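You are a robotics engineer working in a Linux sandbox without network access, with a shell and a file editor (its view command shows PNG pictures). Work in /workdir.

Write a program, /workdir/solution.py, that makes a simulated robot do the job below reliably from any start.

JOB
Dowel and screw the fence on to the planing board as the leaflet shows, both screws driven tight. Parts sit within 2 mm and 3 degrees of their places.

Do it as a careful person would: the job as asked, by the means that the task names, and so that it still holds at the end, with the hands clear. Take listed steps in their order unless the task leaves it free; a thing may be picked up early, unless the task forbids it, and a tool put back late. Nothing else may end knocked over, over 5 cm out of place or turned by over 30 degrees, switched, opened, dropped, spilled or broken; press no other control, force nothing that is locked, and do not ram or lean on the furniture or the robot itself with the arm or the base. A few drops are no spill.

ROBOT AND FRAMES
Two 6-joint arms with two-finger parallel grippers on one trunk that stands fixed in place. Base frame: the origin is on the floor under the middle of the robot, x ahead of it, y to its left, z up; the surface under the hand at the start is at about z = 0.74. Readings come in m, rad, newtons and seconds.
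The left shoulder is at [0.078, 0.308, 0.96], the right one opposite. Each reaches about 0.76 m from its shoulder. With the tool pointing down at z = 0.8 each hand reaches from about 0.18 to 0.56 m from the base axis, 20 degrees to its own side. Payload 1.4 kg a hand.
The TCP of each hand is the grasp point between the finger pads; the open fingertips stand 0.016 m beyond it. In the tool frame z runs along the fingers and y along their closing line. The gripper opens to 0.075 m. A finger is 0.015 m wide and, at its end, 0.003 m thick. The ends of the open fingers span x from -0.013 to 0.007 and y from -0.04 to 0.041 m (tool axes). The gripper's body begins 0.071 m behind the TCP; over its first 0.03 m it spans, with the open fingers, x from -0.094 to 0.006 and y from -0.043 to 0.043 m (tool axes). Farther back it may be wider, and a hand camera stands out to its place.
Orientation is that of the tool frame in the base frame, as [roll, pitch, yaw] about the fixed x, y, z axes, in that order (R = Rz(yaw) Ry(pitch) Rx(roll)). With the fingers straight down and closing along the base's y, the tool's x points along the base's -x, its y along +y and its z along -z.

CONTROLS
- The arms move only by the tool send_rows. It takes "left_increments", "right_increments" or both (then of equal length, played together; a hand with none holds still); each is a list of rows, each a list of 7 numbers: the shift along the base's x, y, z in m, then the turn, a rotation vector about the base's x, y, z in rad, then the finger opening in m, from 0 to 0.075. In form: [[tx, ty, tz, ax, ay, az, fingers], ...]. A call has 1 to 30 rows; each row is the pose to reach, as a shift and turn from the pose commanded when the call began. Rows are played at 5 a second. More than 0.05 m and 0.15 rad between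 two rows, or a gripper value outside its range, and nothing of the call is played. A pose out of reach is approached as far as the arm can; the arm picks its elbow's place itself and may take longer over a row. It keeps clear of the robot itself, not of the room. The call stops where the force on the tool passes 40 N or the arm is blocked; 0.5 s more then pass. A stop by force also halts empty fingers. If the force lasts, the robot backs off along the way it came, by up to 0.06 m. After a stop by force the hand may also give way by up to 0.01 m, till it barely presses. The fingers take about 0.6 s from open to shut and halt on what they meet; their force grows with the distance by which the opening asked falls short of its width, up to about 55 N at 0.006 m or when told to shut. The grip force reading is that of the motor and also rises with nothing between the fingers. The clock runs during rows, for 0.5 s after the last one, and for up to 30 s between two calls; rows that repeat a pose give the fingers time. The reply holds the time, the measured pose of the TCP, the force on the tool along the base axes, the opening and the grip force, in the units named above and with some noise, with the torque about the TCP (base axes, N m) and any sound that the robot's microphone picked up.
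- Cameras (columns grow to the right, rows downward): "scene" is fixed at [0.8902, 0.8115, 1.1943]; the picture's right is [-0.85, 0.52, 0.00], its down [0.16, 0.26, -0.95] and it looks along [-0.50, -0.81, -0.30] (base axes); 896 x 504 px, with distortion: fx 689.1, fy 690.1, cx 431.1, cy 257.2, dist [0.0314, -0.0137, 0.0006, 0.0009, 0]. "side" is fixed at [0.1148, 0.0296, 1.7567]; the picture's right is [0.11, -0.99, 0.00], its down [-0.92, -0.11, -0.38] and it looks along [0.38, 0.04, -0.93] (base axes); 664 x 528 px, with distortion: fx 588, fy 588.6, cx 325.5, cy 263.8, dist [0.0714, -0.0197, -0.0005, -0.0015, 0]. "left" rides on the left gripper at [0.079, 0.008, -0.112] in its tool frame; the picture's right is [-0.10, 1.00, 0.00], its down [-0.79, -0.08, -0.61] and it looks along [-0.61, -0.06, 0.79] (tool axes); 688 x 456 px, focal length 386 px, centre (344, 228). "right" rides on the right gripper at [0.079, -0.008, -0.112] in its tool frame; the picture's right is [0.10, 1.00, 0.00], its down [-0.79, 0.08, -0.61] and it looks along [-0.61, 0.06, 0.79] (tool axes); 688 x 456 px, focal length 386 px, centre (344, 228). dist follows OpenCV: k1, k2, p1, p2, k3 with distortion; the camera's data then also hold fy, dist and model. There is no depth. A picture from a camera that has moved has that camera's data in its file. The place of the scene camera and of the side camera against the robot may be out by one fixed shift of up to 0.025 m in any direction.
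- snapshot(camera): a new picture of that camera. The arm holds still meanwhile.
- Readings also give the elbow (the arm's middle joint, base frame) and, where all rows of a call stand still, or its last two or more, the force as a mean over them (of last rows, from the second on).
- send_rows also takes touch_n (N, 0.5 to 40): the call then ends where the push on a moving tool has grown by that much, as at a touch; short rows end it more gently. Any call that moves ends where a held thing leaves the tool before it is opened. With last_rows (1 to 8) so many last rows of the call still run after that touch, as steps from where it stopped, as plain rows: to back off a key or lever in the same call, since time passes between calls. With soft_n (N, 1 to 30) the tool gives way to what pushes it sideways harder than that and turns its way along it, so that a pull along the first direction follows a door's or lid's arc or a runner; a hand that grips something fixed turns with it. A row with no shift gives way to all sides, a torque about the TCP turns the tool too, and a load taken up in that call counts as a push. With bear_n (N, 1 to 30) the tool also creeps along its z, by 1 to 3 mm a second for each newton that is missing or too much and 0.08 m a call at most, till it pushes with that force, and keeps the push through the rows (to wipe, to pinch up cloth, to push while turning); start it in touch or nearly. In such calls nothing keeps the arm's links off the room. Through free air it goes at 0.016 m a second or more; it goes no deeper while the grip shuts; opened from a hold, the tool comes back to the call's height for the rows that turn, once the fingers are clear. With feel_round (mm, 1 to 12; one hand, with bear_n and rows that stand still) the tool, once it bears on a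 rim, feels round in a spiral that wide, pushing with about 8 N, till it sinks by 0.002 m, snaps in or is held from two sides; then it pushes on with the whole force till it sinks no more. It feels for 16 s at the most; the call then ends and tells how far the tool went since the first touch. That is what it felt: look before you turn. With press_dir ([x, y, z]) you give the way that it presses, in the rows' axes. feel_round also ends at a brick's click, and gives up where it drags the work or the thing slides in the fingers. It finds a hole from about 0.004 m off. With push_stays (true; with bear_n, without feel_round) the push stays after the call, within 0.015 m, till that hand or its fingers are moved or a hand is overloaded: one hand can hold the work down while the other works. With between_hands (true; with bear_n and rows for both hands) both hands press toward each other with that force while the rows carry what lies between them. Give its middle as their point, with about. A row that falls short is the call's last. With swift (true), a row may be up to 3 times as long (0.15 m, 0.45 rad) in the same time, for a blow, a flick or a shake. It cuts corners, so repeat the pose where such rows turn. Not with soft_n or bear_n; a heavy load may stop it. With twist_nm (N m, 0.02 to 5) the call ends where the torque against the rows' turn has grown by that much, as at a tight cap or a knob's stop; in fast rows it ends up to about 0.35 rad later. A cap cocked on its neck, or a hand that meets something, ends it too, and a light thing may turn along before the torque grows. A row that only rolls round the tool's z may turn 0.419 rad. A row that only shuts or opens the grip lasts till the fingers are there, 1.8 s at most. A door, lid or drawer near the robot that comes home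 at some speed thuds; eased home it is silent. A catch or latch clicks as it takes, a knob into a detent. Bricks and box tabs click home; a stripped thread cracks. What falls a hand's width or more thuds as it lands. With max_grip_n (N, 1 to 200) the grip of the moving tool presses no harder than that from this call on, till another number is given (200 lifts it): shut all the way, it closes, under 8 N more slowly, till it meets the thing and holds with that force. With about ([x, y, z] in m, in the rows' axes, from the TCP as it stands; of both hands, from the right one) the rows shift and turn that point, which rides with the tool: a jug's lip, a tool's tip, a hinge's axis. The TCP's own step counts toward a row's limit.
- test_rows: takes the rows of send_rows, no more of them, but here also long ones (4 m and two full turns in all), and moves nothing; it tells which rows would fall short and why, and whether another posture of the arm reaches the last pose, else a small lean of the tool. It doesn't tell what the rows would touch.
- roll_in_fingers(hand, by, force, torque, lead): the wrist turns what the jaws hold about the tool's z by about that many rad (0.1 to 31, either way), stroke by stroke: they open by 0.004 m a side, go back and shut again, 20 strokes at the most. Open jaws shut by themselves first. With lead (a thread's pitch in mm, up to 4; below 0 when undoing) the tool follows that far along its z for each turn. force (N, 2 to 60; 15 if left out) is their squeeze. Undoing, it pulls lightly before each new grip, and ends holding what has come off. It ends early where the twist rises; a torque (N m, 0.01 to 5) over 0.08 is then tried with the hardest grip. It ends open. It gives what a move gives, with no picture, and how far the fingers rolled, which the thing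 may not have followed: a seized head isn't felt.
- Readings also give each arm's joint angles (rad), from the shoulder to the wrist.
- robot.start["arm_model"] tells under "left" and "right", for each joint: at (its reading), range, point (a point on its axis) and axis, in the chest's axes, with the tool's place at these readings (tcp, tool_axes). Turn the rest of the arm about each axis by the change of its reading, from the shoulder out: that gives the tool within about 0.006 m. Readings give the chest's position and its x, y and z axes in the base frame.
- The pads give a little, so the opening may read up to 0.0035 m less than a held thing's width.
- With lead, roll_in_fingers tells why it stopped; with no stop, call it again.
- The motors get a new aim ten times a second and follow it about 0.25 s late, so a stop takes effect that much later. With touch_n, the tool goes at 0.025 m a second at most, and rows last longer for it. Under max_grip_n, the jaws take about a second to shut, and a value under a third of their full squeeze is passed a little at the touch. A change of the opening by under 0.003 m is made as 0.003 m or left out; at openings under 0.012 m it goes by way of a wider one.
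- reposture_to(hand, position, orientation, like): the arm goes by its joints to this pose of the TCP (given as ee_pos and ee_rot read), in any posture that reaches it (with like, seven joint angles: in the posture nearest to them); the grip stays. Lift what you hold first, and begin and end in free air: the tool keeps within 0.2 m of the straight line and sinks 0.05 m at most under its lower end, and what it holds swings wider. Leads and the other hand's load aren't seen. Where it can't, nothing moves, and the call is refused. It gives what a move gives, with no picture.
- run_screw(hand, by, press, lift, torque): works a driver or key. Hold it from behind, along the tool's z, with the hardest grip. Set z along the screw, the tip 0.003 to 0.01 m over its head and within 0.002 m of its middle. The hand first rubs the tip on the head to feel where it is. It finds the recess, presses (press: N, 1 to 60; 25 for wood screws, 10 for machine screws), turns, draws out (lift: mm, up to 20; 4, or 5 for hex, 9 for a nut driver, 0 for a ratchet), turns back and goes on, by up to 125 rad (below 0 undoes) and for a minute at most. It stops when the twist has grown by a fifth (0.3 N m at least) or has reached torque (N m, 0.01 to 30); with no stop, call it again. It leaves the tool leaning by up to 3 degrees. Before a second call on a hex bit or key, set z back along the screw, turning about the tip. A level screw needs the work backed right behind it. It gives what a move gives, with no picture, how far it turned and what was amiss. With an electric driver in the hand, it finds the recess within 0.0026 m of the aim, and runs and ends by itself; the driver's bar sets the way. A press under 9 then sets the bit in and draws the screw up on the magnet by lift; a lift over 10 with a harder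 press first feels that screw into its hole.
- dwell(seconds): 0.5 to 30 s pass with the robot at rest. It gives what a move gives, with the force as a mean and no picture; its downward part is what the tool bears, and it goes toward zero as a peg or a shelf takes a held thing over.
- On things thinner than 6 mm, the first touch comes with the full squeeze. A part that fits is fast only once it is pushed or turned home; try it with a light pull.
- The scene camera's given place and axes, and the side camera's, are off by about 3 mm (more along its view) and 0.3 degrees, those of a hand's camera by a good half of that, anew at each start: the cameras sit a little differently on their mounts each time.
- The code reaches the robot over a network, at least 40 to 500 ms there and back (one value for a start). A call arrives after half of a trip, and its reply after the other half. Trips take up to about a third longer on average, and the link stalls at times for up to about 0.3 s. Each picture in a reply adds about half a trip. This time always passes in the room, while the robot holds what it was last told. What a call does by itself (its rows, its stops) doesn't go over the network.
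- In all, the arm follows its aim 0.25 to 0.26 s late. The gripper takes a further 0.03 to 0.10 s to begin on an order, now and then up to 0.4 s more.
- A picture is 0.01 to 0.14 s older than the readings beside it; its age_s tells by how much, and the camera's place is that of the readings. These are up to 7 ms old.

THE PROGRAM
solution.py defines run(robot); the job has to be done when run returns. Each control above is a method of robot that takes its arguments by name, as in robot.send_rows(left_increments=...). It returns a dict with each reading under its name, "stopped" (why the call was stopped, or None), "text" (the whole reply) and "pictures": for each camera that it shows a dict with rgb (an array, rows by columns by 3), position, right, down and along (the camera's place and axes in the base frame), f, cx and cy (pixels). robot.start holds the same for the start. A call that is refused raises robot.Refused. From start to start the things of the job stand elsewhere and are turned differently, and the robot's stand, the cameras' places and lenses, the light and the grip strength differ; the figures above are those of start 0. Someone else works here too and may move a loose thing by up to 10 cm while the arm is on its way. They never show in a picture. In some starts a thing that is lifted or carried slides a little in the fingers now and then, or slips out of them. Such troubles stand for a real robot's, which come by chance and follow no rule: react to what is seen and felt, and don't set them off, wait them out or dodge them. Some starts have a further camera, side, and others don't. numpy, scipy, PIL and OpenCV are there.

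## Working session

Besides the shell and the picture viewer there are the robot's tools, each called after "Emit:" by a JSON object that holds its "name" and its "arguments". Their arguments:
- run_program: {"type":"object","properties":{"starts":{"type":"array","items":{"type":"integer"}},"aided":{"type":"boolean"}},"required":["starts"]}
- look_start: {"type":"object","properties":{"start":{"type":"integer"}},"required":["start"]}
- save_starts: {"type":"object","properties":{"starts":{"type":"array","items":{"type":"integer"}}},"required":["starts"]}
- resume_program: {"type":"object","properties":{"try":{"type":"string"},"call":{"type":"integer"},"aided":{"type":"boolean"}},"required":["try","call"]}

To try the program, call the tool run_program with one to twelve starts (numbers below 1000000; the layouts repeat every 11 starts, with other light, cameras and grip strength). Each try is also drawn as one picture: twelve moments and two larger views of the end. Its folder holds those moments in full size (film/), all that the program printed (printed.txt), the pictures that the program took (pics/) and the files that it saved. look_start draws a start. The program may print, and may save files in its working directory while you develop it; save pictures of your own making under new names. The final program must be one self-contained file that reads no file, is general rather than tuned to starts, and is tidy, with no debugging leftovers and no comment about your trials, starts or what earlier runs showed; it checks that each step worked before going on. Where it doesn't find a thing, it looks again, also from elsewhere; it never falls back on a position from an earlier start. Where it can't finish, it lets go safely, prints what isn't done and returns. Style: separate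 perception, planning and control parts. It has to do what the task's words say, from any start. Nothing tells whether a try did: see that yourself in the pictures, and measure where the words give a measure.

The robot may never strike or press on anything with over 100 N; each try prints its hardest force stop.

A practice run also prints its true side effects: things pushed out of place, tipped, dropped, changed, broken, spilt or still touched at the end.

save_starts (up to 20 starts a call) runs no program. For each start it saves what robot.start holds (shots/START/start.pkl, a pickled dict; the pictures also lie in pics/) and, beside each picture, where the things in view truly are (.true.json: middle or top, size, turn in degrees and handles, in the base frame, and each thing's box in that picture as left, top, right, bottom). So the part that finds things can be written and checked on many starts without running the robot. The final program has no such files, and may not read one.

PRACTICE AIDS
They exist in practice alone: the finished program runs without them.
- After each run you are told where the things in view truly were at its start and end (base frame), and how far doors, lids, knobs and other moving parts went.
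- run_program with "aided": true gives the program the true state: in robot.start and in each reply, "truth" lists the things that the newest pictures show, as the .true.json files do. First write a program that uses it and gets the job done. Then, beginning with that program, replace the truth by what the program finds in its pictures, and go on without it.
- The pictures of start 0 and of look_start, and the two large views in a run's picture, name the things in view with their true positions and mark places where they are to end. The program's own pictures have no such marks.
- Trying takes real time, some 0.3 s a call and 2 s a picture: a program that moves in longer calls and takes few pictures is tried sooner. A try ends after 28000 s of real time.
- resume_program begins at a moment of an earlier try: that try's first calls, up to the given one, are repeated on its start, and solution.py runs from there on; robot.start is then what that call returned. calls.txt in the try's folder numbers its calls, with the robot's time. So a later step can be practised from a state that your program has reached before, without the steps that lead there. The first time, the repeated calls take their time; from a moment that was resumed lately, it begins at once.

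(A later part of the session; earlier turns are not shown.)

```bash
cd /workdir; cat src/22_things.py src/24_scene.py
```

```text
# =============================================================================
# Perception: the things of the job
# =============================================================================

# Each box has its frame's origin under its middle; a dowel's is in its middle, with x along it.
BED_SIZE = np.array([0.19, 0.26, 0.024])
BED_STEP, BED_REBATE = -0.045, 0.016
BED_TOP = TABLE + BED_SIZE[2]
FENCE_SIZE = np.array([0.14, 0.04, 0.022])
FENCE_SEAT = pose(place=(0.025, -0.085, BED_SIZE[2]))
SCREW_HOLES = np.array([(-0.020, 0, FENCE_SIZE[2]), (0.020, 0, FENCE_SIZE[2])])
DOWEL_HOLES = apply(FENCE_SEAT, [(-0.053, 0, 0), (0.053, 0, 0)])
DOWEL_RADIUS, DOWEL_LENGTH, DOWEL_PROUD = 0.004, 0.030, 0.014
DOWEL_SIZE = np.array([DOWEL_LENGTH, 2 * DOWEL_RADIUS, 2 * DOWEL_RADIUS])
DOWEL_SKIN = np.array([(x * DOWEL_LENGTH, DOWEL_RADIUS * np.cos(a), DOWEL_RADIUS * np.sin(a))
                       for x in (-0.49, 0.49) for a in np.arange(12) * np.pi / 6])
STAND_SIZE = np.array([0.12, 0.03, 0.032])
STAND_HEADS = np.array([(0.015, 0, 0.041), (0.045, 0, 0.041)])
HEAD_RADIUS, SCREW_LENGTH = 0.004, 0.036
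BLOCK_SIZE = np.array([0.19, 0.07, 0.07])
BLOCK_BIT = np.array([-0.0425, 0.0, 0.006])
# The driver's frame has its origin in the bit's tip and z up its shaft.
SHAFT_RADIUS, SHAFT_LENGTH, DRIVER_GRIP, DRIVER_WEIGHT = 0.003, 0.086, 0.159, 3.2
DRIVER_SKIN = np.array([(radius * np.cos(a), radius * np.sin(a), z) for a in np.arange(4) * np.pi / 2
                        for z, radius in ((0, 0), (0.04, 0.003), (0.09, 0.02), (0.13, 0.025), (0.17, 0.025), (0.22, 0.025))])
RECESS = 0.002


def bed_shape():
    shape = Shape()
    x, y, z = BED_SIZE * (0.5, 0.5, 1)
    shape.face((BED_STEP, -y, z), (x, y, z), UP)
    shape.face((-x, -y, BED_REBATE), (BED_STEP, y, BED_REBATE), UP, skip=[(1, 0, 0)])
    for sign in (-1, 1):
        shape.edge((sign * x, -y, 0), (sign * x, y, 0), (sign, 0, 0), -UP, 0.01)
        shape.edge((-x, sign * y, 0), (x, sign * y, 0), (0, sign, 0), -UP, 0.01)
    for centre in DOWEL_HOLES:
        shape.hole(centre, DOWEL_RADIUS)
    for centre in apply(FENCE_SEAT, SCREW_HOLES * (1, 1, 0)):
        shape.hole(centre, 0.00135, 6)
    return shape


def corners(frame, size):
    return apply(frame, np.array(list(itertools.product((-0.5, 0.5), (-0.5, 0.5), (0, 1)))) * size)


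def box_skin(size):
    """Points over a box's foot and top."""
    return np.mgrid[-0.5:0.5:7j, -0.5:0.5:2j, 0:1:2j].reshape(3, -1).T * size


def flattened(frame, height=TABLE):
    return flat_pose(*frame[:2, 3], yaw_of(frame), height)


def share_of(view, mask, points, least=0.3):
    """How much of the points that the view shows lies on the mask; None if it shows too few."""
    pixels = view.project(points)
    shown = view.shows(pixels)
    return float(sample(mask.astype(np.float32), pixels[shown]).mean()) if shown.mean() > least else None


class Box:
    """A box-like thing, and how to find it in views."""

    def __init__(self, name, size, shape, colour, least):
        self.name, self.size, self.shape, self.colour, self.least = name, size, shape, colour, least

    def top(self, frame):
        grid = np.mgrid[-0.4:0.4:9j, -0.3:0.3:3j, 1:1:1j].reshape(3, -1).T
        return apply(frame, grid * self.size)

    def votes(self, view):
        """The pixels that speak for it (1) and against it (-1)."""
        return 1.0 * view.timber - view.bench

    def plausible(self, view, frame):
        return (share_of(view, getattr(view, self.colour), self.top(frame), 0.1) or 0) > 0.45

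    def spot(self, view, frame, shift=0.003, turn=2 * DEG, doubt=1.0, covered=None):
        """Its fit near a pose, or None."""
        fit = locate(view, self.shape, frame, lying(view, frame, shift, turn, doubt), view.timber, self.votes(view), covered)
        return fit if fit.share > self.least and fit.matched > 35 and self.plausible(view, fit.world) else None

    def guesses(self, views):
        found = search_box(views, lambda view: 1.0 * view.wood - view.bare, self.size, 3)
        return [frame @ pose(rot_z(turn)) for frame in found for turn in (0, np.pi)]

    def search(self, views, doubt=2.0):
        """Its best fit anywhere, or None."""
        fits = []
        for frame in self.guesses(views):
            shown = [view for view in views if self.plausible(view, frame)]
            shown.sort(key=lambda view: -self._sight(view, frame))
            fits += [self.spot(view, frame, 0.006, 4 * DEG, doubt) for view in shown[:2]]
        return max(filter(None, fits), key=lambda fit: fit.score, default=None)

    def _sight(self, view, frame):
        ray = frame[:3, 3] - view.camera[:3, 3]
        return view.shows(view.project(apply(frame, self.shape.points))).mean() ** 2 * -ray[2] / norm(ray) ** 1.5


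class Fence(Box):
    def guesses(self, views):
        return [frame for height in (TABLE, BED_TOP) for frame in search_box(views, self.votes, self.size, 2, height)]

    def held(self, view, expected):
        """Its fit between the fingers, or None."""
        fit = locate(view, self.shape, view.tool @ expected, spread((0.004, 0.001, 0.004), (1 * DEG, 4 * DEG, 1 * DEG)),
                     view.timber, self.votes(view))
        return fit if fit.share > self.least and fit.matched > 25 else None

    def votes(self, view):
        return 1.0 * view.walnut - (view.bare | (view.wood & (view.light > 0.3)))


class Stand(Box):
    """The screws' stand. Other parts have its size, so it is known by the heads that it still holds."""

    def plausible(self, view, frame):
        return super().plausible(view, frame) and any(find_head(view, head) is not None for head in apply(frame, STAND_HEADS))

    def guesses(self, views):
        found = search_box(views, lambda view: 1.0 * (view.timber | view.steel) - view.bare, self.size, 40)
        return [frame @ pose(rot_z(turn)) for frame in found for turn in (0, np.pi)]


class Block(Box):
    """The tool block, known by the electric driver's green body above it."""

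    def guesses(self, views):
        evidence = sum(Plan.warp(view, 2.0 * view.green - ~view.hidden, TABLE + height)
                       for view in views for height in (0.13, 0.16, 0.19, 0.215))
        evidence = ndimage.uniform_filter(evidence, 15)
        if evidence.max() < 1.5:
            return []
        place = Plan.places(np.unravel_index(np.argmax(evidence), evidence.shape))
        frames = [flat_pose(*place, yaw) @ pose(place=-BLOCK_BIT * (1, 1, 0)) for yaw in np.arange(0, 360, 6) * DEG]
        tops = sum(Plan.warp(view, view.wood * 1.0 - 2 * view.bench, TABLE + self.size[2]) for view in views)
        return [max(frames, key=lambda frame: tops[Plan.footprint(frame, self.size)].sum())]


BED = Box("bed", BED_SIZE, bed_shape(), "wood", 0.8)
FENCE = Fence("fence", FENCE_SIZE, Shape.box(FENCE_SIZE, [(x, 0.004) for x in SCREW_HOLES[:, 0]]), "walnut", 0.55)
STAND = Stand("stand", STAND_SIZE, Shape.box(STAND_SIZE, [(-0.045, 0.004), (-0.015, 0.004)]), "timber", 0.55)
BLOCK = Block("block", BLOCK_SIZE, Shape.box(BLOCK_SIZE, pitch=0.006), "timber", 0.5)


def find_fingertips(views):
    """The pixel of the shut fingers' apex; they are what stays dark from view to view."""
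    left, top = np.round(views[0].project_held(FINGERTIP)).astype(int) - (25, 18)
    patch = np.max([view.rgb[top:top + 50, left:left + 50, 0] for view in views], 0)
    dark, light = np.percentile(patch[40:], 10), np.median(patch[:6])
    cover = np.clip((light - patch) / (light - dark + 1e-6), 0, 1)
    solid = cover > 0.6
    rows = np.flatnonzero(solid.sum(1) >= 3)
    if light < 1.6 * dark or not len(rows) or not 6 < rows[0] < 32 or solid[rows[0] + 3].sum() > 18:
        return None
    return np.array([left + np.nonzero(solid[rows[0] + 1:rows[0] + 5])[1].mean(), top + rows[0] - 0.5])


def find_head(view, near, within=0.007):
    """The middle of a screw's head near a point and at its height, or None."""
    cell = 0.0005
    span = int((within + 2 * HEAD_RADIUS) / cell)
    grid = np.stack(np.mgrid[-span:span + 1, -span:span + 1], -1) * cell
    pixels = view.project(near + np.pad(grid, ((0, 0), (0, 0), (0, 1))))
    if view.shows(pixels[span - 10:span + 11, span - 10:span + 11]).mean() < 0.9:
        return None
    radius = np.linalg.norm(grid, axis=-1)
    disc, ring = radius < HEAD_RADIUS, (radius > 1.3 * HEAD_RADIUS) & (radius < 1.9 * HEAD_RADIUS)
    score = cv2.filter2D(sample(view.steel.astype(np.float32), pixels), -1, disc / disc.sum() - ring / ring.sum())
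    score[radius > within] = 0
    if score.max() < 0.4:
        return None
    best = score > 0.9 * score.max()
    return near + np.r_[grid[best].mean(0), 0]


def brightness(view, centre, radii):
    """How light level rings round a point are, each as the median of what shows of it."""
    angles = np.arange(16) * np.pi / 8
    pixels = view.project(centre + np.multiply.outer(radii, np.c_[np.cos(angles), np.sin(angles), np.zeros(16)]))
    return np.array([np.median(sample(view.light, ring[shown])) if shown.sum() > 5 else np.nan
                     for ring, shown in zip(pixels, view.shows(pixels))])


def gapes(view, hole):
    """Whether a dowel's hole is seen to be empty."""
    inside, around = brightness(view, hole, (0.002, 0.008))
    note("gapes", round(inside - around, 2))
    return inside < around - 0.7


def fit_dowel(view, frame, shift, turn, on_bench):
    """The fit of a dowel that lies near a pose."""
    shape = Shape.rod(apply(inverse(frame), view.camera[:3, 3]), DOWEL_RADIUS, DOWEL_LENGTH)
    masks = (~view.bench, ~view.timber) if on_bench else (~view.gripper, None)
    return fit_shape(view, shape, inverse(view.tool) @ frame, lying(view, frame, shift, turn, 0.05), *masks, reaches=(4, 3, 2, 2))


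def dowels_on_bench(view):
    """Fits of the small wooden things on the bench that have a dowel's size."""
    height = TABLE + DOWEL_RADIUS
    count, labels, stats, _ = cv2.connectedComponentsWithStats(view.timber.astype(np.uint8))
    fits = []
    for label in range(1, count):
        if not 40 < stats[label, cv2.CC_STAT_AREA] < 6000:
            continue
        blob = labels == label
        around = grow(blob, 5) & ~grow(blob, 2)
        pixels = np.argwhere(blob)[:, ::-1].astype(float)
        if view.bench[around].mean() < 0.6 or not view.shows(pixels).all():
            continue
        points = view.on_level(pixels, height)
        if np.ptp(points, axis=0).max() > 0.07:
            continue
        middle = points.mean(0)
        for axis in np.linalg.svd(points - middle, full_matrices=False)[2][:2]:
            fit = fit_dowel(view, flat_pose(*middle[:2], np.arctan2(axis[1], axis[0]), height), 0.003, 15 * DEG, True)
            outline = view.outline(view.project(apply(fit.world, DOWEL_SKIN)))
            fit.overlap = (outline & blob).sum() / (outline | blob).sum()
            if fit.overlap > 0.62 and fit.share > 0.5:
                fits.append(fit)
                break
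    return fits


def dowel_on_bed(view, bed, taken):
    """The fit of a dowel that lies on the bed, or None. Wood on wood shows only by its shading."""
    cell = 0.001
    half = (BED_SIZE[:2] / 2 / cell).astype(int)
    grid = np.stack(np.mgrid[-half[0]:half[0] + 1, -half[1]:half[1] + 1], -1) * cell
    level = np.where(grid[..., :1] < BED_STEP, BED_REBATE, BED_SIZE[2]) + DOWEL_RADIUS
    pixels = view.project(apply(bed, np.concatenate([grid, level], -1)))
    usable = view.shows(pixels) & (sample(view.timber.astype(np.float32), pixels) > 0.5)
    for hole in taken:
        usable &= np.linalg.norm(grid - hole[:2], axis=-1) > 0.014
    flat = sample(view.rgb, pixels)
    flat[~usable] = np.median(flat[usable], 0) if usable.any() else 0
    flat = flat.astype(np.uint8)
    odd = np.abs(np.log((flat + 4.0) / (cv2.medianBlur(flat, 25) + 4.0))).mean(-1)
    odd = (np.minimum(odd, 0.2) * usable).astype(np.float32)
    near = np.stack(np.mgrid[-26:27, -26:27], -1) * cell
    yaws, scores = np.arange(0, 180, 10) * DEG, []
    for yaw in yaws:
        along, across = np.abs(near @ rot_z(yaw)[:2, :2]).transpose(2, 0, 1)
        inner = (along < 0.015) & (across < 0.004)
        ends, sides = (along > 0.018) & (along < 0.026) & (across < 0.004), (along < 0.015) & (np.abs(across - 0.01) < 0.003)
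        scores.append(cv2.filter2D(odd, -1, inner / inner.sum() - 0.7 * ends / ends.sum() - 0.7 * sides / sides.sum()))
    best, turn = np.max(scores, 0), np.argmax(scores, 0)
    peaks = np.argwhere((best == ndimage.maximum_filter(best, 15)) & (best > 0.03))
    fits = []
    for peak in sorted(map(tuple, peaks), key=lambda peak: -best[peak])[:3]:
        guess = bed @ flat_pose(*grid[peak], yaws[turn[peak]], level[peak][0])
        fits += [fit_dowel(view, guess @ pose(place=(x, y, 0)), 0.002, 6 * DEG, False)
                 for x in (-0.002, 0.002) for y in (-0.0015, 0, 0.0015)]
    return max((fit for fit in fits if fit.share > 0.6 and fit.matched > 20), key=lambda fit: fit.score, default=None)


def held_dowel(view, expected):
    """A dowel's pose in the tool frame, seen end on between the fingers and over the bench; None if it sits askew."""
    cell, span, face = 0.0001, 130, 0.00285
    across = np.array([0.0, 1.0, 0.0])
    axes = np.array([np.cross(expected[:3, 0], across), across])
    grid = np.stack(np.mgrid[-span:span + 1, -60:61], -1) * cell
    pixels = view.project_held(apply(expected, (-DOWEL_LENGTH / 2, 0, 0)) + grid @ axes)
    radius = np.linalg.norm(np.mgrid[-40:41, -40:41] * cell, axis=0)
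    inner, outer = np.abs(radius - face + 0.0004) < 0.0004, np.abs(radius - face - 0.0004) < 0.0004
    score = cv2.filter2D(np.sqrt(sample(view.rgb[..., 0].copy(), pixels) / 255), -1, inner / inner.sum() - outer / outer.sum())
    score[:, :40] = score[:, -40:] = 0
    row, column = np.unravel_index(np.argmax(score), score.shape)
    labels, _ = ndimage.label(sample(view.red, pixels[:, column - 15:column + 16]).mean(1) > 0.17)
    extent = np.sum(labels == labels[row]) * cell
    note("held", mm(extent), mm(grid[row, column]), round(float(score.max()), 3))
    if not labels[row] or not 0.0055 < extent < 0.0098:
        return None
    return shifted(expected, grid[row, column] @ axes)


class Scene:
    """What is known of the bench: where the things are, and how high the rest stands."""

    LEVELS = (0.036, 0.024, 0.012, 0.0)
    UNSEEN = 0.048

    def __init__(self, calibration):
        self.calibration = calibration
        self.frames = {}
        self.dowels = []
        self.filled = []
        self.driver_home = True
        self.clutter = np.full(Plan.SHAPE, self.UNSEEN, np.float32)
        self.green = np.zeros(Plan.SHAPE, bool)

    def __getitem__(self, box):
        return self.frames.get(box.name)

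    def place(self, box, frame):
        """Notes where a box lies; it is no longer part of the clutter."""
        on_bed = box is FENCE and self.over_bed(frame[:3, 3])
        self.frames[box.name] = flattened(frame, BED_TOP if on_bed else TABLE)
        self.clutter[Plan.footprint(frame, box.size + 0.014)] = 0

    def over_bed(self, point):
        return self[BED] is not None and bool(np.all(np.abs(apply(inverse(self[BED]), point)[:2]) < BED_SIZE[:2] / 2))

    def bed_points(self):
        """Points over the bed and over the strip before it."""
        grid = np.mgrid[-0.8:0.5:4j, -0.5:0.5:4j, 1:1:1j].reshape(3, -1).T
        return apply(self[BED], grid * BED_SIZE)

    def sight_bed(self, view, covered=None):
        """The bed's pose as a near view shows it."""
        fit = BED.spot(view, self[BED], covered=covered)
        if fit is None:
            raise Trouble("the bed is no longer where it was")
        note("bed", fit.matched, fit.expected, mm(fit.world[:3, 3] - self[BED][:3, 3]), dg(difference(fit.world, self[BED])[3:]))
        self.place(BED, fit.world)
        return fit.world

    def forget_dowel(self, dowel):
        self.dowels = [other for other in self.dowels if other is not dowel]

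    def sight_dowel(self, view, dowel):
        """A loose dowel's pose as a near view shows it."""
        fits = [fit for fit in dowels_on_bench(view) if gap(fit.world, dowel)[0] < 0.015]
        fit = fits[0] if fits else fit_dowel(view, dowel, 0.003, 5 * DEG, not self.over_bed(dowel[:3, 3]))
        if fit.share < 0.4:
            if (share_of(view, view.bench, apply(dowel, DOWEL_SKIN / 2)) or 0) > 0.5:
                raise Trouble("the dowel is no longer where it was")
            return dowel
        seen = flat_pose(*fit.world[:2, 3], yaw_of(dowel) + wrap(yaw_of(fit.world) - yaw_of(dowel), np.pi), dowel[2, 3])
        self.forget_dowel(dowel)
        self.dowels.append(seen)
        return seen

    def sight_dowel_on_bed(self, view, bed):
        """The pose of a dowel that lies on the bed, from a view and the bed's fit in it; or None."""
        self.dowels = [other for other in self.dowels if not self.over_bed(other[:3, 3])]
        fit = dowel_on_bed(view, bed.world, DOWEL_HOLES)
        if fit is None:
            return None
        local = inverse(bed.world) @ fit.world
        level = BED_REBATE if local[0, 3] < BED_STEP else BED_SIZE[2]
        self.dowels.append(self[BED] @ flattened(local, level + DOWEL_RADIUS))
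        note("on bed", mm(local[:3, 3]), dg(yaw_of(local)), round(fit.share, 2))
        return self.dowels[-1]

    def carve(self, view):
        """Where the bench shows, nothing stands in the line of sight."""
        bare = ~grow(~view.bare, 1)
        for level in self.LEVELS:
            seen = Plan.warp(view, bare, TABLE + level) > 0.5
            self.clutter[seen] = np.minimum(self.clutter[seen], level)
        self.green |= Plan.warp(view, ~grow(~view.bench, 2), TABLE) > 0.5

    def bare_spots(self, near):
        """Points of the bench with only bench round them, the nearest first."""
        free = ~grow(~self.green | (self.heights() > 0), 7)
        spots = Plan.places(6 * np.argwhere(free[::6, ::6]))
        spots = np.c_[spots, np.full(len(spots), TABLE)]
        return spots[np.argsort(np.linalg.norm(spots - near, axis=1))]

    def calibrate(self, view):
        """Fits the bed in a view, if it shows well, and improves the calibration by it."""
        doubt = (8, 4, 3)[min(2, self.calibration.count(view.side))]
        fit = None
        if self[BED] is not None:
            if view.shows(view.project(apply(self[BED], BED.shape.points))).mean() < 0.3:
                return
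            fit = BED.spot(view, self[BED], 0.001, 0.2 * DEG, doubt)
        fit = fit or BED.search([view], doubt)
        if fit and fit.share > 0.87:
            self.frames[BED.name] = self.calibration.add_bed(view, fit)

    def take_stock(self, views, boxes):
        """Looks for these boxes and for the loose dowels in the views of a survey."""
        for view in views:
            view.update()
            self.carve(view)
        self.clutter[:np.argmax(self.green.sum(1) > 60)] = 0
        for box in boxes:
            fit = box.search(views)
            if fit:
                self.place(box, fit.world)
        if self[BED] is not None:
            self.place(BED, self[BED])
            self.dowels = self._loose_dowels(views)

    def _loose_dowels(self, views):
        sightings = [(view, fit) for view in views for fit in dowels_on_bench(view)]
        sightings.sort(key=lambda pair: norm(pair[1].world[:3, 3] - pair[0].camera[:3, 3]) / pair[1].overlap ** 2)
        found = []
        for view, fit in sightings:
            frame = flattened(fit.world, TABLE + DOWEL_RADIUS)
            core = apply(frame, np.outer((-0.006, 0, 0.006), (1, 0, 0)))
            later = views[views.index(view) + 1:]
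            gone = any((share_of(other, ~grow(~other.bench, 6), core) or 0) > 0.9 for other in later)
            if not gone and self._could_be_dowel(frame) and all(gap(frame, other)[0] > 0.015 for other in found):
                found.append(frame)
        return found

    def _could_be_dowel(self, frame):
        place = frame[:3, 3]
        return place[0] < 0.8 and not self.over_bed(place) and self.clutter[self._cell(place)] < self.UNSEEN

    @staticmethod
    def _cell(point):
        return tuple(np.clip(np.round(Plan.cells(point)).astype(int), 0, np.array(Plan.SHAPE) - 1))

    def heights(self, without=None):
        """How high things stand over the bench, with some margin round them. One thing may be left out."""
        heights = cv2.morphologyEx(self.clutter, cv2.MORPH_OPEN, np.ones((5, 5), np.uint8))

        def stamp(frame, size, top):
            covered = Plan.footprint(frame, np.array([*size[:2], 0]))
            heights[covered] = np.maximum(heights[covered], top)

        for frame in self.dowels:
            if frame is not without:
                stamp(frame, DOWEL_SIZE, frame[2, 3] + DOWEL_RADIUS - TABLE)
        if self[BED] is not None:
            stamp(self[BED], BED_SIZE, BED_REBATE)
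            stamp(self[BED] @ pose(place=((BED_SIZE[0] / 2 + BED_STEP) / 2, 0, 0)),
                  (BED_SIZE[0] / 2 - BED_STEP, BED_SIZE[1]), BED_SIZE[2])
            for hole in self.filled:
                stamp(self[BED] @ pose(place=DOWEL_HOLES[hole]), (0.008, 0.008), BED_SIZE[2] + DOWEL_LENGTH / 2)
        for box, extra in ((FENCE, 0), (STAND, 0.009), (BLOCK, 0)):
            if self[box] is not None and box is not without:
                stamp(self[box], box.size, self[box][2, 3] - TABLE + box.size[2] + extra)
        if self[BLOCK] is None:
            stamp(flat_pose(0.7, -0.35, 0), (0.4, 0.45), 0.24)
        else:
            stamp(self[BLOCK] @ pose(place=-BLOCK_BIT), (0.055, 0.055), 0.205)
            if self.driver_home and without is not BLOCK:
                stamp(self[BLOCK] @ pose(place=BLOCK_BIT), (0.07, 0.085), 0.235)
        return cv2.dilate(heights, cv2.getStructuringElement(cv2.MORPH_ELLIPSE, (5, 5)))
```

```bash
cd /workdir; cat src/30_plan.py src/40_hand.py
```

```text
# =============================================================================
# Planning: room for the hands, routes, viewpoints and grips
# =============================================================================

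@functools.lru_cache(maxsize=None)
def hand_points(opening):
    """Points on the hand's skin in the tool frame; all but the fingers' carry a margin."""
    points = []
    for z in (0.016, 0.012, 0.007, 0.0, -0.008, -0.016, -0.025, -0.034, -0.043, -0.052):
        thick, far = (np.interp(-z, -FINGER[:, 0], FINGER[:, k]) for k in (1, 2))
        points += [(x, sign * (opening / 2 + y), z)
                   for x in (FINGER_NEAR, (FINGER_NEAR + far) / 2, far) for y in (0, thick) for sign in (-1, 1)]
    wide = max(0.052, opening / 2 + 0.03)
    points += itertools.product(np.linspace(-0.096, 0.01, 5), np.linspace(-wide, wide, 7), (PALM, -0.104))
    ball = unit([way for way in itertools.product((-1, 0, 1), repeat=3) if any(way)])
    points += list(CAMERA + 0.022 * ball) + [(x, 0, -0.1) for x in (0.03, 0.05)]
    return np.array(points)


class Space:
    """Tells how clear of the things on the bench, and of the other arm, a hand and what it holds would be."""

    def __init__(self, hand, heights, other=None):
        self.hand, self.calibration = hand, hand.calibration
        self.heights = heights
        self.wide = cv2.dilate(heights, cv2.getStructuringElement(cv2.MORPH_ELLIPSE, (37, 37)))
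        self.others = self._balls(other, other.tool, other.asked, other.cargo) if other else (np.zeros((1, 3)), np.zeros(1))

    @staticmethod
    def _above(heights, points):
        cells = np.clip(np.round(Plan.cells(points)).astype(int), 0, np.array(Plan.SHAPE) - 1)
        return float(np.min(points[:, 2] - TABLE - heights[cells[:, 0], cells[:, 1]]))

    def _balls(self, hand, tool, opening, cargo):
        """Centres and radii that cover an arm; the first seven cover it from the elbow to the palm."""
        _, joints, _ = hand.arm.chain(hand.arm.joints(self.calibration.nominal(hand.side, tool)))
        limb = np.r_[np.linspace(joints[2], joints[3], 5), joints[4:5], apply(tool, [(-0.044, 0, -0.125)])]
        parts = np.r_[[(-0.044, 0, -0.075), (-0.012, 0, -0.03), (0, 0, 0.005), CAMERA], cargo[::4]]
        radii = np.r_[[0.05] * 7, 0.07, 0.03 + opening / 2, 0.015 + opening / 2, 0.025, np.full(len(cargo[::4]), 0.02)]
        return np.r_[limb, apply(tool, parts)], radii

    def clearance(self, tool, opening, cargo=np.zeros((0, 3))):
        centres, radii = self._balls(self.hand, tool, opening, cargo)
        apart = np.linalg.norm(centres[:, None] - self.others[0], axis=-1) - radii[:, None] - self.others[1]
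        skin = apply(tool, np.r_[hand_points(round(opening, 3)), cargo])
        return min(self._above(self.heights, skin), self._above(self.wide, centres[:7]) - 0.05, float(apart.min()))

    def clear_of(self, points):
        return self._above(self.heights, points) > -0.0015

    def room(self, tool):
        return self.calibration.room(self.hand.side, tool)

    def allows(self, tool, opening, room=0.004, hover=HOVER):
        """Whether the hand can come straight down to a pose at which it touches something."""
        return (min(self.room(tool), self.room(raised(tool, hover))) > room
                and min(self.clearance(raised(tool, height), opening) for height in (0, hover)) > -0.0015)

    def route(self, goal, opening):
        """A dense path to the goal, straight in the joints where that is clear and by detours where not; or None."""
        hand, arm = self.hand, self.hand.arm
        base = self.calibration.base(hand.side)
        opening = max(opening, hand.opening)

        def joints(tool):
            return np.clip(arm.joints(inverse(base) @ tool), arm.low + 0.04, arm.high - 0.04)

        ends = (hand.tool, goal)
        first, last = (arm.joints(inverse(base) @ tool) for tool in ends)
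        spare = [self.clearance(tool, opening, hand.cargo) for tool in ends]
        random = np.random.default_rng(0)
        ways = [[first, last]]
        for lifts in itertools.product((0, 0.03, 0.07), repeat=2):
            inner = [joints(raised(tool, lift)) for tool, lift in zip(ends, lifts)]
            ways.append([first, *inner, last])
            for _ in range(25):
                via = np.clip((inner[0] + inner[1]) / 2 + random.normal(0, 0.35, 6), arm.low + 0.1, arm.high - 0.1)
                via[2] = max(via[2], 0.5)
                ways.append([first, inner[0], via, inner[1], last])
        weights = np.array([3, 3, 2, 1, 1, 0.5])
        ways.sort(key=lambda way: np.linalg.norm(np.diff(way, axis=0) * weights, axis=1).sum())
        for way in ways:
            path = [base @ arm.forward(q) for a, b in zip(way, way[1:])
                    for q in np.linspace(a, b, 2 + int(norm((b - a) * weights) / 0.1))[1:]]
            if all(self.clearance(tool, opening, hand.cargo) > self._needed(tool, ends, spare) for tool in path):
                return path[:-1] + [goal]
        return None

    @staticmethod
    def _needed(tool, ends, spare):
        """The clearance wanted on the way; near its ends, no more than they have."""
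        return min(0.022, *(own - 0.002 + 0.25 * max(0, gap(tool, end)[0] - 0.01) for end, own in zip(ends, spare)))

    def bearing(self, point):
        """The direction from the arm's base to a point."""
        way = point - self.hand.arm.base
        return np.arctan2(way[1], way[0])

    def viewpoint(self, eye, points, distance, yaw, tilt, spots=((0, -0.33), (-0.5, -0.1), (0.5, -0.1), (-0.55, 0.2), (0.55, 0.2))):
        """A pose from which the camera sees the points, with about that yaw and tilt; or None. Eye is a view of its own."""
        middle, options = np.mean(points, 0), []
        for turn, lean, spot, farther in itertools.product(np.arange(-120, 121, 15) * DEG, np.arange(-35, 56, 10) * DEG,
                                                           spots, (1, 1.2, 1.5, 0.85)):
            rotation = aim(self.bearing(middle) + turn, lean)
            sight = eye.mount[:3, 3] + distance * farther * eye.mount[:3, :3] @ unit((*spot, 1))
            cost = abs(wrap(self.bearing(middle) + turn - yaw)) + 2 * abs(lean - tilt) + 1.5 * abs(farther - 1)
            options.append((cost, pose(rotation, middle - rotation @ sight)))
        best = (np.inf, None)
        for cost, tool in sorted(options, key=lambda option: option[0]):
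            if cost >= best[0]:
                break
            if self.room(tool) > 0.008 and self.clearance(tool, 0) > 0.02:
                hidden = 1 - eye.shows(eye.project_held(apply(inverse(tool), points)), border=15).mean()
                best = min(best, (cost + 4 * hidden, tool), key=lambda option: option[0])
        return best[1]

    def crosswise(self, eye, points, target):
        """Two poses from which the camera sees the points, with lines of sight to the target as far apart as may be."""
        options = []
        for turn, lean, spot, distance in itertools.product(np.arange(-90, 91, 15) * DEG, np.arange(15, 56, 10) * DEG,
                                                            ((-0.45, -0.25), (0.45, -0.25)), (0.2, 0.24, 0.28, 0.33, 0.39, 0.46)):
            rotation = aim(self.bearing(target) + turn, lean)
            ray = eye.mount[:3, :3] @ unit((*spot, 1))
            tool = pose(rotation, target - rotation @ (eye.mount[:3, 3] + distance * ray))
            if self.room(tool) > 0.008 and self.clearance(tool, 0) > 0.025:
                ray = rotation @ ray
                hidden = 1 - eye.shows(eye.project_held(apply(inverse(tool), points)), border=10).mean()
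                options.append((tool, np.arctan2(ray[1], ray[0]), distance * (1 + 3 * hidden + 2 * abs(ray[2] + 0.6))))
        if len(options) < 2:
            raise Trouble("the left camera has no view of the work")
        tools, ways, errors = zip(*options)
        doubt = np.hypot.outer(errors, errors) / (np.abs(np.sin(np.subtract.outer(ways, ways))) + 1e-6)
        pair = [tools[k] for k in np.unravel_index(np.argmin(doubt), doubt.shape)]
        return sorted(pair, key=lambda tool: gap(tool, self.hand.tool)[0])


def pinch(rotation, point):
    """The tool's pose with its lowest fingertip corner at a point."""
    return pose(rotation, point - rotation @ lowest_corner(rotation))


def lowest_corner(rotation):
    return min((np.array([x, 0, 0.0168]) for x in (FINGER_NEAR, -0.002)), key=lambda corner: (rotation @ corner)[2])


class Grip:
    """A way to take a thing: the hand, the tool's pose, how wide it opens, and the opening's range when it holds."""

    def __init__(self, space, tool, opening, holding, cost=0.0, grounded=True):
        self.space, self.hand, self.tool = space, space.hand, tool
        self.opening, self.holding, self.cost, self.grounded = opening, holding, cost, grounded

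    def follow(self, before, after):
        """Moves the grip along with its thing."""
        self.tool = after @ inverse(before) @ self.tool
        if gap(before, after)[0] > 0.015 or self.space.room(self.tool) < -0.004:
            raise Trouble("a thing is no longer where it was")

    def feasible(self):
        return self.space.allows(self.tool, self.opening, 0.002)

    def rated(self):
        """Its cost, which rises toward the edge of the workspace."""
        return self.cost + 0.03 / (0.004 + max(0.0, self.space.room(self.tool)))


def ranked(grips):
    return (grip for grip in sorted(grips, key=Grip.rated) if grip.feasible())


def dowel_grips(spaces, dowel):
    """Grips that carry a dowel as it lies: across it, or by its ends."""
    ground = dowel[:3, 3] - UP * DOWEL_RADIUS
    grips = []
    for space, quarter, tilt in itertools.product(spaces, range(4), (-25, 0, 15, 30, 40, 45, 49, 52, 54)):
        endwise = quarter % 2
        for skew in (0,) if endwise else (0, -10, 10, -20, 20, -30, 30):
            rotation = aim(yaw_of(dowel) + (90 * quarter + skew) * DEG, tilt * DEG)
            sizes = (0.046, (0.026, 0.033)) if endwise else (0.026, (0.004, 0.016))
            cost = 1.5 * endwise + abs(skew) / 12 + abs(tilt - 25) / 25
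            grips.append(Grip(space, pinch(rotation, ground), *sizes, cost))
    return ranked(grips)


def upright_grips(space, dowel):
    """Grips that hold a dowel by its rear half, so that the camera sees it end on and the wrist can set it upright."""
    ground = dowel[:3, 3] - UP * DOWEL_RADIUS
    return ranked(Grip(space, pinch(aim(yaw_of(dowel) + half, tilt * DEG), ground), 0.024, (0.004, 0.0095), abs(tilt - 58))
                  for half in (0, np.pi) for tilt in (58, 56))


def centred(held):
    """A long thing's pose in the tool frame once the fingers have squared it up."""
    axis = int(abs(held[1, 1]) < abs(held[1, 0]))
    across = held[:3, 1 - axis]
    return pose(turn_between(across, np.array([0, np.sign(across[1]), 0])) @ held[:3, :3], held[:3, 3] * (1, 0, 1))


def dowel_places(bed):
    """Places on the bed from which a dowel can be taken with the camera hanging over the bed's near edge."""
    return [bed @ flat_pose(-0.005, y, turn * DEG, BED_SIZE[2] + DOWEL_RADIUS)
            for turn in (0, 15, -15, 30, -30) for y in (0.03, 0.06, 0.0, 0.09)]


def roomiest(space, tools, opening, hover):
    """Of the poses that are allowed, the one farthest inside the workspace."""
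    rooms = [min(space.room(tool), space.room(raised(tool, hover))) for tool in tools]
    for index in np.argsort(rooms)[::-1]:
        if space.allows(raised(tools[index], 0.003), opening, 0.004, hover):
            return tools[index]
    raise Trouble(f"the {space.hand.side} hand can't get there")


def upright_over(space, held, mouth):
    """The tool's pose with the held dowel upright and its end on a point."""
    standing = [pose(rot_z(yaw) @ rot_y(np.pi / 2), mouth + UP * DOWEL_LENGTH / 2) for yaw in np.arange(0, 360, 5) * DEG]
    return roomiest(space, [frame @ inverse(held) for frame in standing], 0.026, 0.025)


def fingertips_on(space, point, proud):
    """The tool's pose with the shut fingers' end on a point, leaning so that the push goes through the wrist."""
    for tilt in np.r_[15:50:5, 10, 5, 0] * DEG:
        rotation = aim(space.bearing(point), tilt)
        tool = pose(rotation, point - rotation @ FINGER_END)
        if space.allows(raised(tool, proud), 0, 0.015, 0.02):
            return tool
    raise Trouble(f"the {space.hand.side} hand can't get there")


def fence_grips(spaces, fence):
    """Grips across the fence that will do to carry it. A skewed one swings it round as the fingers shut, so it needs room."""
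    grips = []
    for space, half, offset, skew, tilt in itertools.product(spaces, (0, np.pi), (0, 0.02, 0.035, 0.05), (0, -12, 12, -22, 22, -30, 30, -36, 36),
                                                             (-20, 0, 10, 20, 30, 38, 44, 48, 52)):
        rotation = aim(yaw_of(fence) + half + skew * DEG, tilt * DEG)
        ground = apply(fence @ pose(rot_z(half)), (-offset, 0, 0))
        tool = pinch(rotation, ground + 0.008 * bool(skew) * unit(rotation[:, 2] * (1, 1, 0)))
        if space.room(tool) > 0:
            swings = [pose(rot_z(turn), ground - rot_z(turn) @ ground) @ fence for turn in np.linspace(0, skew * DEG, 4)[2:]]
            if not skew or all(space.clear_of(apply(swing, box_skin(FENCE_SIZE))) for swing in swings):
                grips.append(Grip(space, tool, 0.075 if skew else 0.058, (0.035, 0.046), 40 * offset + abs(tilt - 20) / 20 + abs(skew) / 10))
    return ranked(grips)


def seating_grips(space, fence, seat):
    """Grips across the fence's middle, clear of its foot, with which the hand can also set it on its seat."""
    grips = []
    for half, tilt in itertools.product((0, np.pi), (0, 10, 20, 30)):
        tool = pinch(aim(yaw_of(fence) + half, tilt * DEG), apply(fence, (0, 0, 0.005)))
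        if any(space.room(seat @ pose(rot_z(turn)) @ inverse(fence) @ raised(tool, 0.02)) > 0.012 for turn in (0, np.pi)):
            grips.append(Grip(space, tool, 0.058, (0.035, 0.043), abs(tilt - 10) / 20, grounded=False))
    return ranked(grips)


def fence_places(bed):
    return [bed @ flat_pose(0.025, y, turn * DEG, BED_SIZE[2])
            for turn in (0, 15, -15, 30, -30, 45, -45, 60, -60) for y in (0.04, 0.07)]


def both_ways(places):
    return [place @ pose(rot_z(turn)) for place in places for turn in (0, np.pi)]


def staging(grips, thing, places, onward):
    """The first grip that can put a thing at one of the places, from which there is a way onward; and that place."""
    places = both_ways([place for place in places if onward(place)])
    for grip in grips:
        for place in places:
            if grip.space.allows(place @ inverse(centred(inverse(grip.tool) @ thing)), grip.opening, 0.012):
                return grip, place
    return None, None


def driver_grip(space, driver):
    """A grip on the driver's body from the side; the wrist can't reach over it."""
    tools = [pose(aim(yaw_of(driver) + quarter * np.pi / 2, 62 * DEG), apply(driver, UP * DRIVER_GRIP)) for quarter in range(4)]
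    return Grip(space, max(tools, key=space.room), 0.075, (0.034, 0.047), grounded=False)


def bit_over(space, held, point):
    """The tool's pose with the held driver upright and its bit on a point."""
    tools = [pose(rot_z(yaw), point) @ inverse(held) for yaw in np.arange(0, 360, 5) * DEG]
    tools.sort(key=lambda tool: abs(wrap(np.arctan2(tool[1, 2], tool[0, 2]) - space.bearing(point))))
    for tool in tools:
        if space.allows(tool, 0.042, 0.006, 0.05):
            return tool
    raise Trouble("the driver can't be brought there")


# =============================================================================
# Control: one arm
# =============================================================================

class Link:
    """The robot's calls, with the latest readings kept."""

    def __init__(self, robot):
        self.robot = robot
        self.readings = dict(robot.start)

    def call(self, name, **arguments):
        try:
            reply = getattr(self.robot, name)(**arguments)
        except self.robot.Refused as refusal:
            raise Trouble(f"the robot refused a call: {refusal}") from refusal
        self.readings.update(reply)
        return reply


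class Hand:
    """Moves one tool. Goals are true poses in the base frame; the calibration turns them into readings."""

    STIFFNESS = np.array([80.0, 80.0, 80.0, 10.0, 10.0, 10.0])
    FRICTION = np.array([0.15, 0.36, 0.3, 0.3, 0.22, 0.25]) * DEG
    TRIM = np.array([0.02, 0.03, 0.03, 0.05, 0.05, 0.05])

    def __init__(self, link, side, kinematics, calibration):
        self.link, self.side, self.arm, self.calibration = link, side, kinematics, calibration
        self.command, self.adrift = self.read, False
        self.joints = self.arm.joints(self.read)
        self.asked = min(self.opening, 0.075)
        self.slack, self.trim = np.zeros(6), np.zeros(6)
        self.weight, self.push = [], []
        self.held, self.cargo = None, np.zeros((0, 3))
        self.heard = ""

    def _reading(self, name):
        return self.link.readings[f"{self.side}_{name}"]

    @property
    def read(self):
        return pose(Rotation.from_euler("xyz", self._reading("ee_rot")).as_matrix(), self._reading("ee_pos"))

    @property
    def opening(self):
        return self._reading("grip_width")

    @property
    def posture(self):
        return Posture(self.side, self.joints, self.slack, self.weight + self.push)

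    @property
    def tool(self):
        return self.calibration.true(self.posture)

    def look(self):
        picture = self.link.call("snapshot", camera=self.side)["pictures"][self.side]
        self._track([])
        return View(picture, self.read, self.posture, self.opening, self.calibration)

    def _track(self, passed):
        """Follows each joint through its play: the link trails the motor."""
        for joints in [self.arm.joints(tool) for tool in passed + [self.read]]:
            self.slack = np.clip(self.slack - (joints - self.joints), -Calibration.PLAY, Calibration.PLAY)
            self.joints = joints

    def play(self, commands, opening=None, **options):
        """Sends commanded poses as rows. If they are cut short, the command is taken from the readings."""
        if opening is not None:
            self.asked = opening
        while commands:
            rows = [[*difference(command, self.command), self.asked] for command in commands[:30]]
            count = next((k for k, row in enumerate(rows) if norm(row[3:6]) > 2.4), len(rows))
            reply = self.link.call("send_rows", **{f"{self.side}_increments": np.array(rows[:count]).tolist()}, **options)
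            self.heard = reply["text"]
            if reply["stopped"] or "out of reach" in reply["text"]:
                self._track([])
                self.command, self.push, self.trim, self.adrift = self.read, [], np.zeros(6), True
                if "left the tool" in reply["text"]:
                    self.unload()
                raise Trouble(f"the {self.side} arm's move was cut short ({reply['stopped'] or 'out of reach'})")
            self._track([] if self.push else commands[:count][:-3])
            self.command, commands = commands[count - 1], commands[count:]

    def _command_for(self, goal, sense=np.zeros(6)):
        """The command that holds the tool at the goal. The joints are springs; those that turn in some sense trail by their friction."""
        loads = self.weight + self.push
        slack = self.slack - sense * Calibration.PLAY - np.abs(sense) * self.slack
        q = self.calibration.joints(self.side, goal, slack, loads)
        q = q + self.trim + sense * self.FRICTION - self.arm.load_torques(q, loads) / self.STIFFNESS
        q[2] = max(q[2], self.arm.straight)
        return self.arm.forward(np.clip(q, self.arm.low + 0.01, self.arm.high - 0.01))

    @staticmethod
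    def _paced(path, step, turn):
        """Rows along a dense path, easing in and out."""
        cost = np.r_[0, np.cumsum([max(d / step, a / turn) + 1e-9 for d, a in map(gap, path, path[1:])])]
        count = int(np.ceil(cost[-1] + min(2.0, cost[-1])))
        speed = np.minimum(1, np.minimum(np.arange(count) + 0.7, np.arange(count)[::-1] + 0.3) / 2)
        marks = np.interp(np.cumsum(speed) / speed.sum() * cost[-1], cost, np.arange(len(path)))
        pieces = np.minimum(marks.astype(int), len(path) - 2)
        return [blend(path[k], path[k + 1], mark - k) for k, mark in zip(pieces, marks)]

    def follow(self, goals, opening=None, step=0.035, turn=0.125):
        """Runs through a dense path of true poses."""
        self.trim = np.zeros(6)
        self.play(self._paced([self.command] + [self._command_for(goal) for goal in goals], step, turn), opening)

    def _lacking(self, goal):
        return self.calibration.joints(self.side, goal, self.slack, self.weight) - self.joints

    def line(self, goal, opening=None, step=0.015):
        """Straight to the goal, through free air."""
        sense = np.clip(self._lacking(goal) / (0.08 * DEG), -1, 1)
        path = [self.command, self._command_for(self.tool, sense), self._command_for(goal, sense)]
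        self.play(self._paced(path, step, 0.08), opening)

    def miss(self, goal, points):
        """How far points of the tool are from where the goal has them; height counts less."""
        return np.linalg.norm((apply(goal, points) - apply(self.tool, points)) * (1, 1, 0.4), axis=-1).max()

    def settle(self, goal, within, points=((0, 0, 0),), tries=8):
        """Goes to the goal and corrects until the readings put these points of the tool there."""
        for _ in range(tries):
            if self.miss(goal, points) < within and gap(self.tool, goal)[1] < 0.4 * DEG + 4 * within:
                return
            self.line(goal)
            self.trim = np.clip(self.trim + 0.35 * self._lacking(goal), -self.TRIM, self.TRIM)

    def height(self, goal, point):
        """How high a point of the tool is over where the goal has it."""
        return apply(self.tool, point)[2] - apply(goal, point)[2]

    def press(self, goal, point, forces, hold=0):
        """Pushes a point of the tool, which is in touch, down with rising force, keeping it over the goal. Gives its height."""
        for force in forces:
            height = self.height(goal, point)
            self.push = [(UP * force, point)]
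            rows = self._paced([self.command, self._command_for(raised(goal, height - 0.001))], 0.015, 0.08)
            self.play(rows + rows[-1:] * hold)
        return self.height(goal, point)

    def touch(self, goal, point, above, within, force):
        """Comes down on a point of the tool from that far above the goal and bears on it lightly. Gives its height."""
        self.settle(raised(goal, above + 0.006), 0.004, [point])
        self.settle(raised(goal, above), within, [point])
        self.line(raised(goal, -0.003), step=0.005)
        return self.press(goal, point, [force])

    def feel(self, goal, point, highest, within):
        """The height over the goal of what lies under a point of the tool, which is known to be no higher than that."""
        self.settle(raised(goal, highest + 0.004), within, [point])
        self.line(raised(goal, highest - 0.004), step=0.005)
        for _ in range(3):
            height = self.height(goal, point)
            self.line(raised(goal, height - 0.004), step=0.005)
            if self.height(goal, point) > height - 0.0012:
                break
        return self.press(goal, point, [3])

    def shove(self, goal, point, force):
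        """A short, firm push of a point that is in touch at the goal, so that it has no time to wander; then up again."""
        light, self.push = self.command, [(UP * force, point)]
        firm = self._command_for(goal)
        count = int(np.ceil(max(np.divide(gap(light, firm), (0.14, 0.42)))))
        ramp = [blend(light, firm, k / count) for k in range(count + 1)]
        self.push = [(UP * 3, point)]
        try:
            self.play(ramp[1:] + ramp[::-1], swift=True)
        except Trouble:
            note("shove cut", extra({"text": self.heard})[0])
        self.lift(0.012)

    def ease(self):
        """Takes the push off, staying where the tool is."""
        if self.push:
            tool, self.push = self.tool, []
            self.play(self._paced([self.command, self._command_for(tool)], 0.02, 0.08))

    def lift(self, height, opening=None, step=0.015):
        """Straight up from where the tool is. After a stop, the readings in free air tell anew what is commanded."""
        self.ease()
        before = self.joints
        self.line(raised(self.tool, height + 0.018 * self.adrift), opening, step)
        if self.adrift:
            sense = np.clip((self.joints - before) / (0.3 * DEG), -1, 1)
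            self.command, self.adrift = self._command_for(self.tool, sense), False

    def unload(self):
        self.held, self.cargo, self.weight = None, np.zeros((0, 3)), []

    def grip(self, opening):
        self.play([self.command] * 4, opening)
        return self.opening
```

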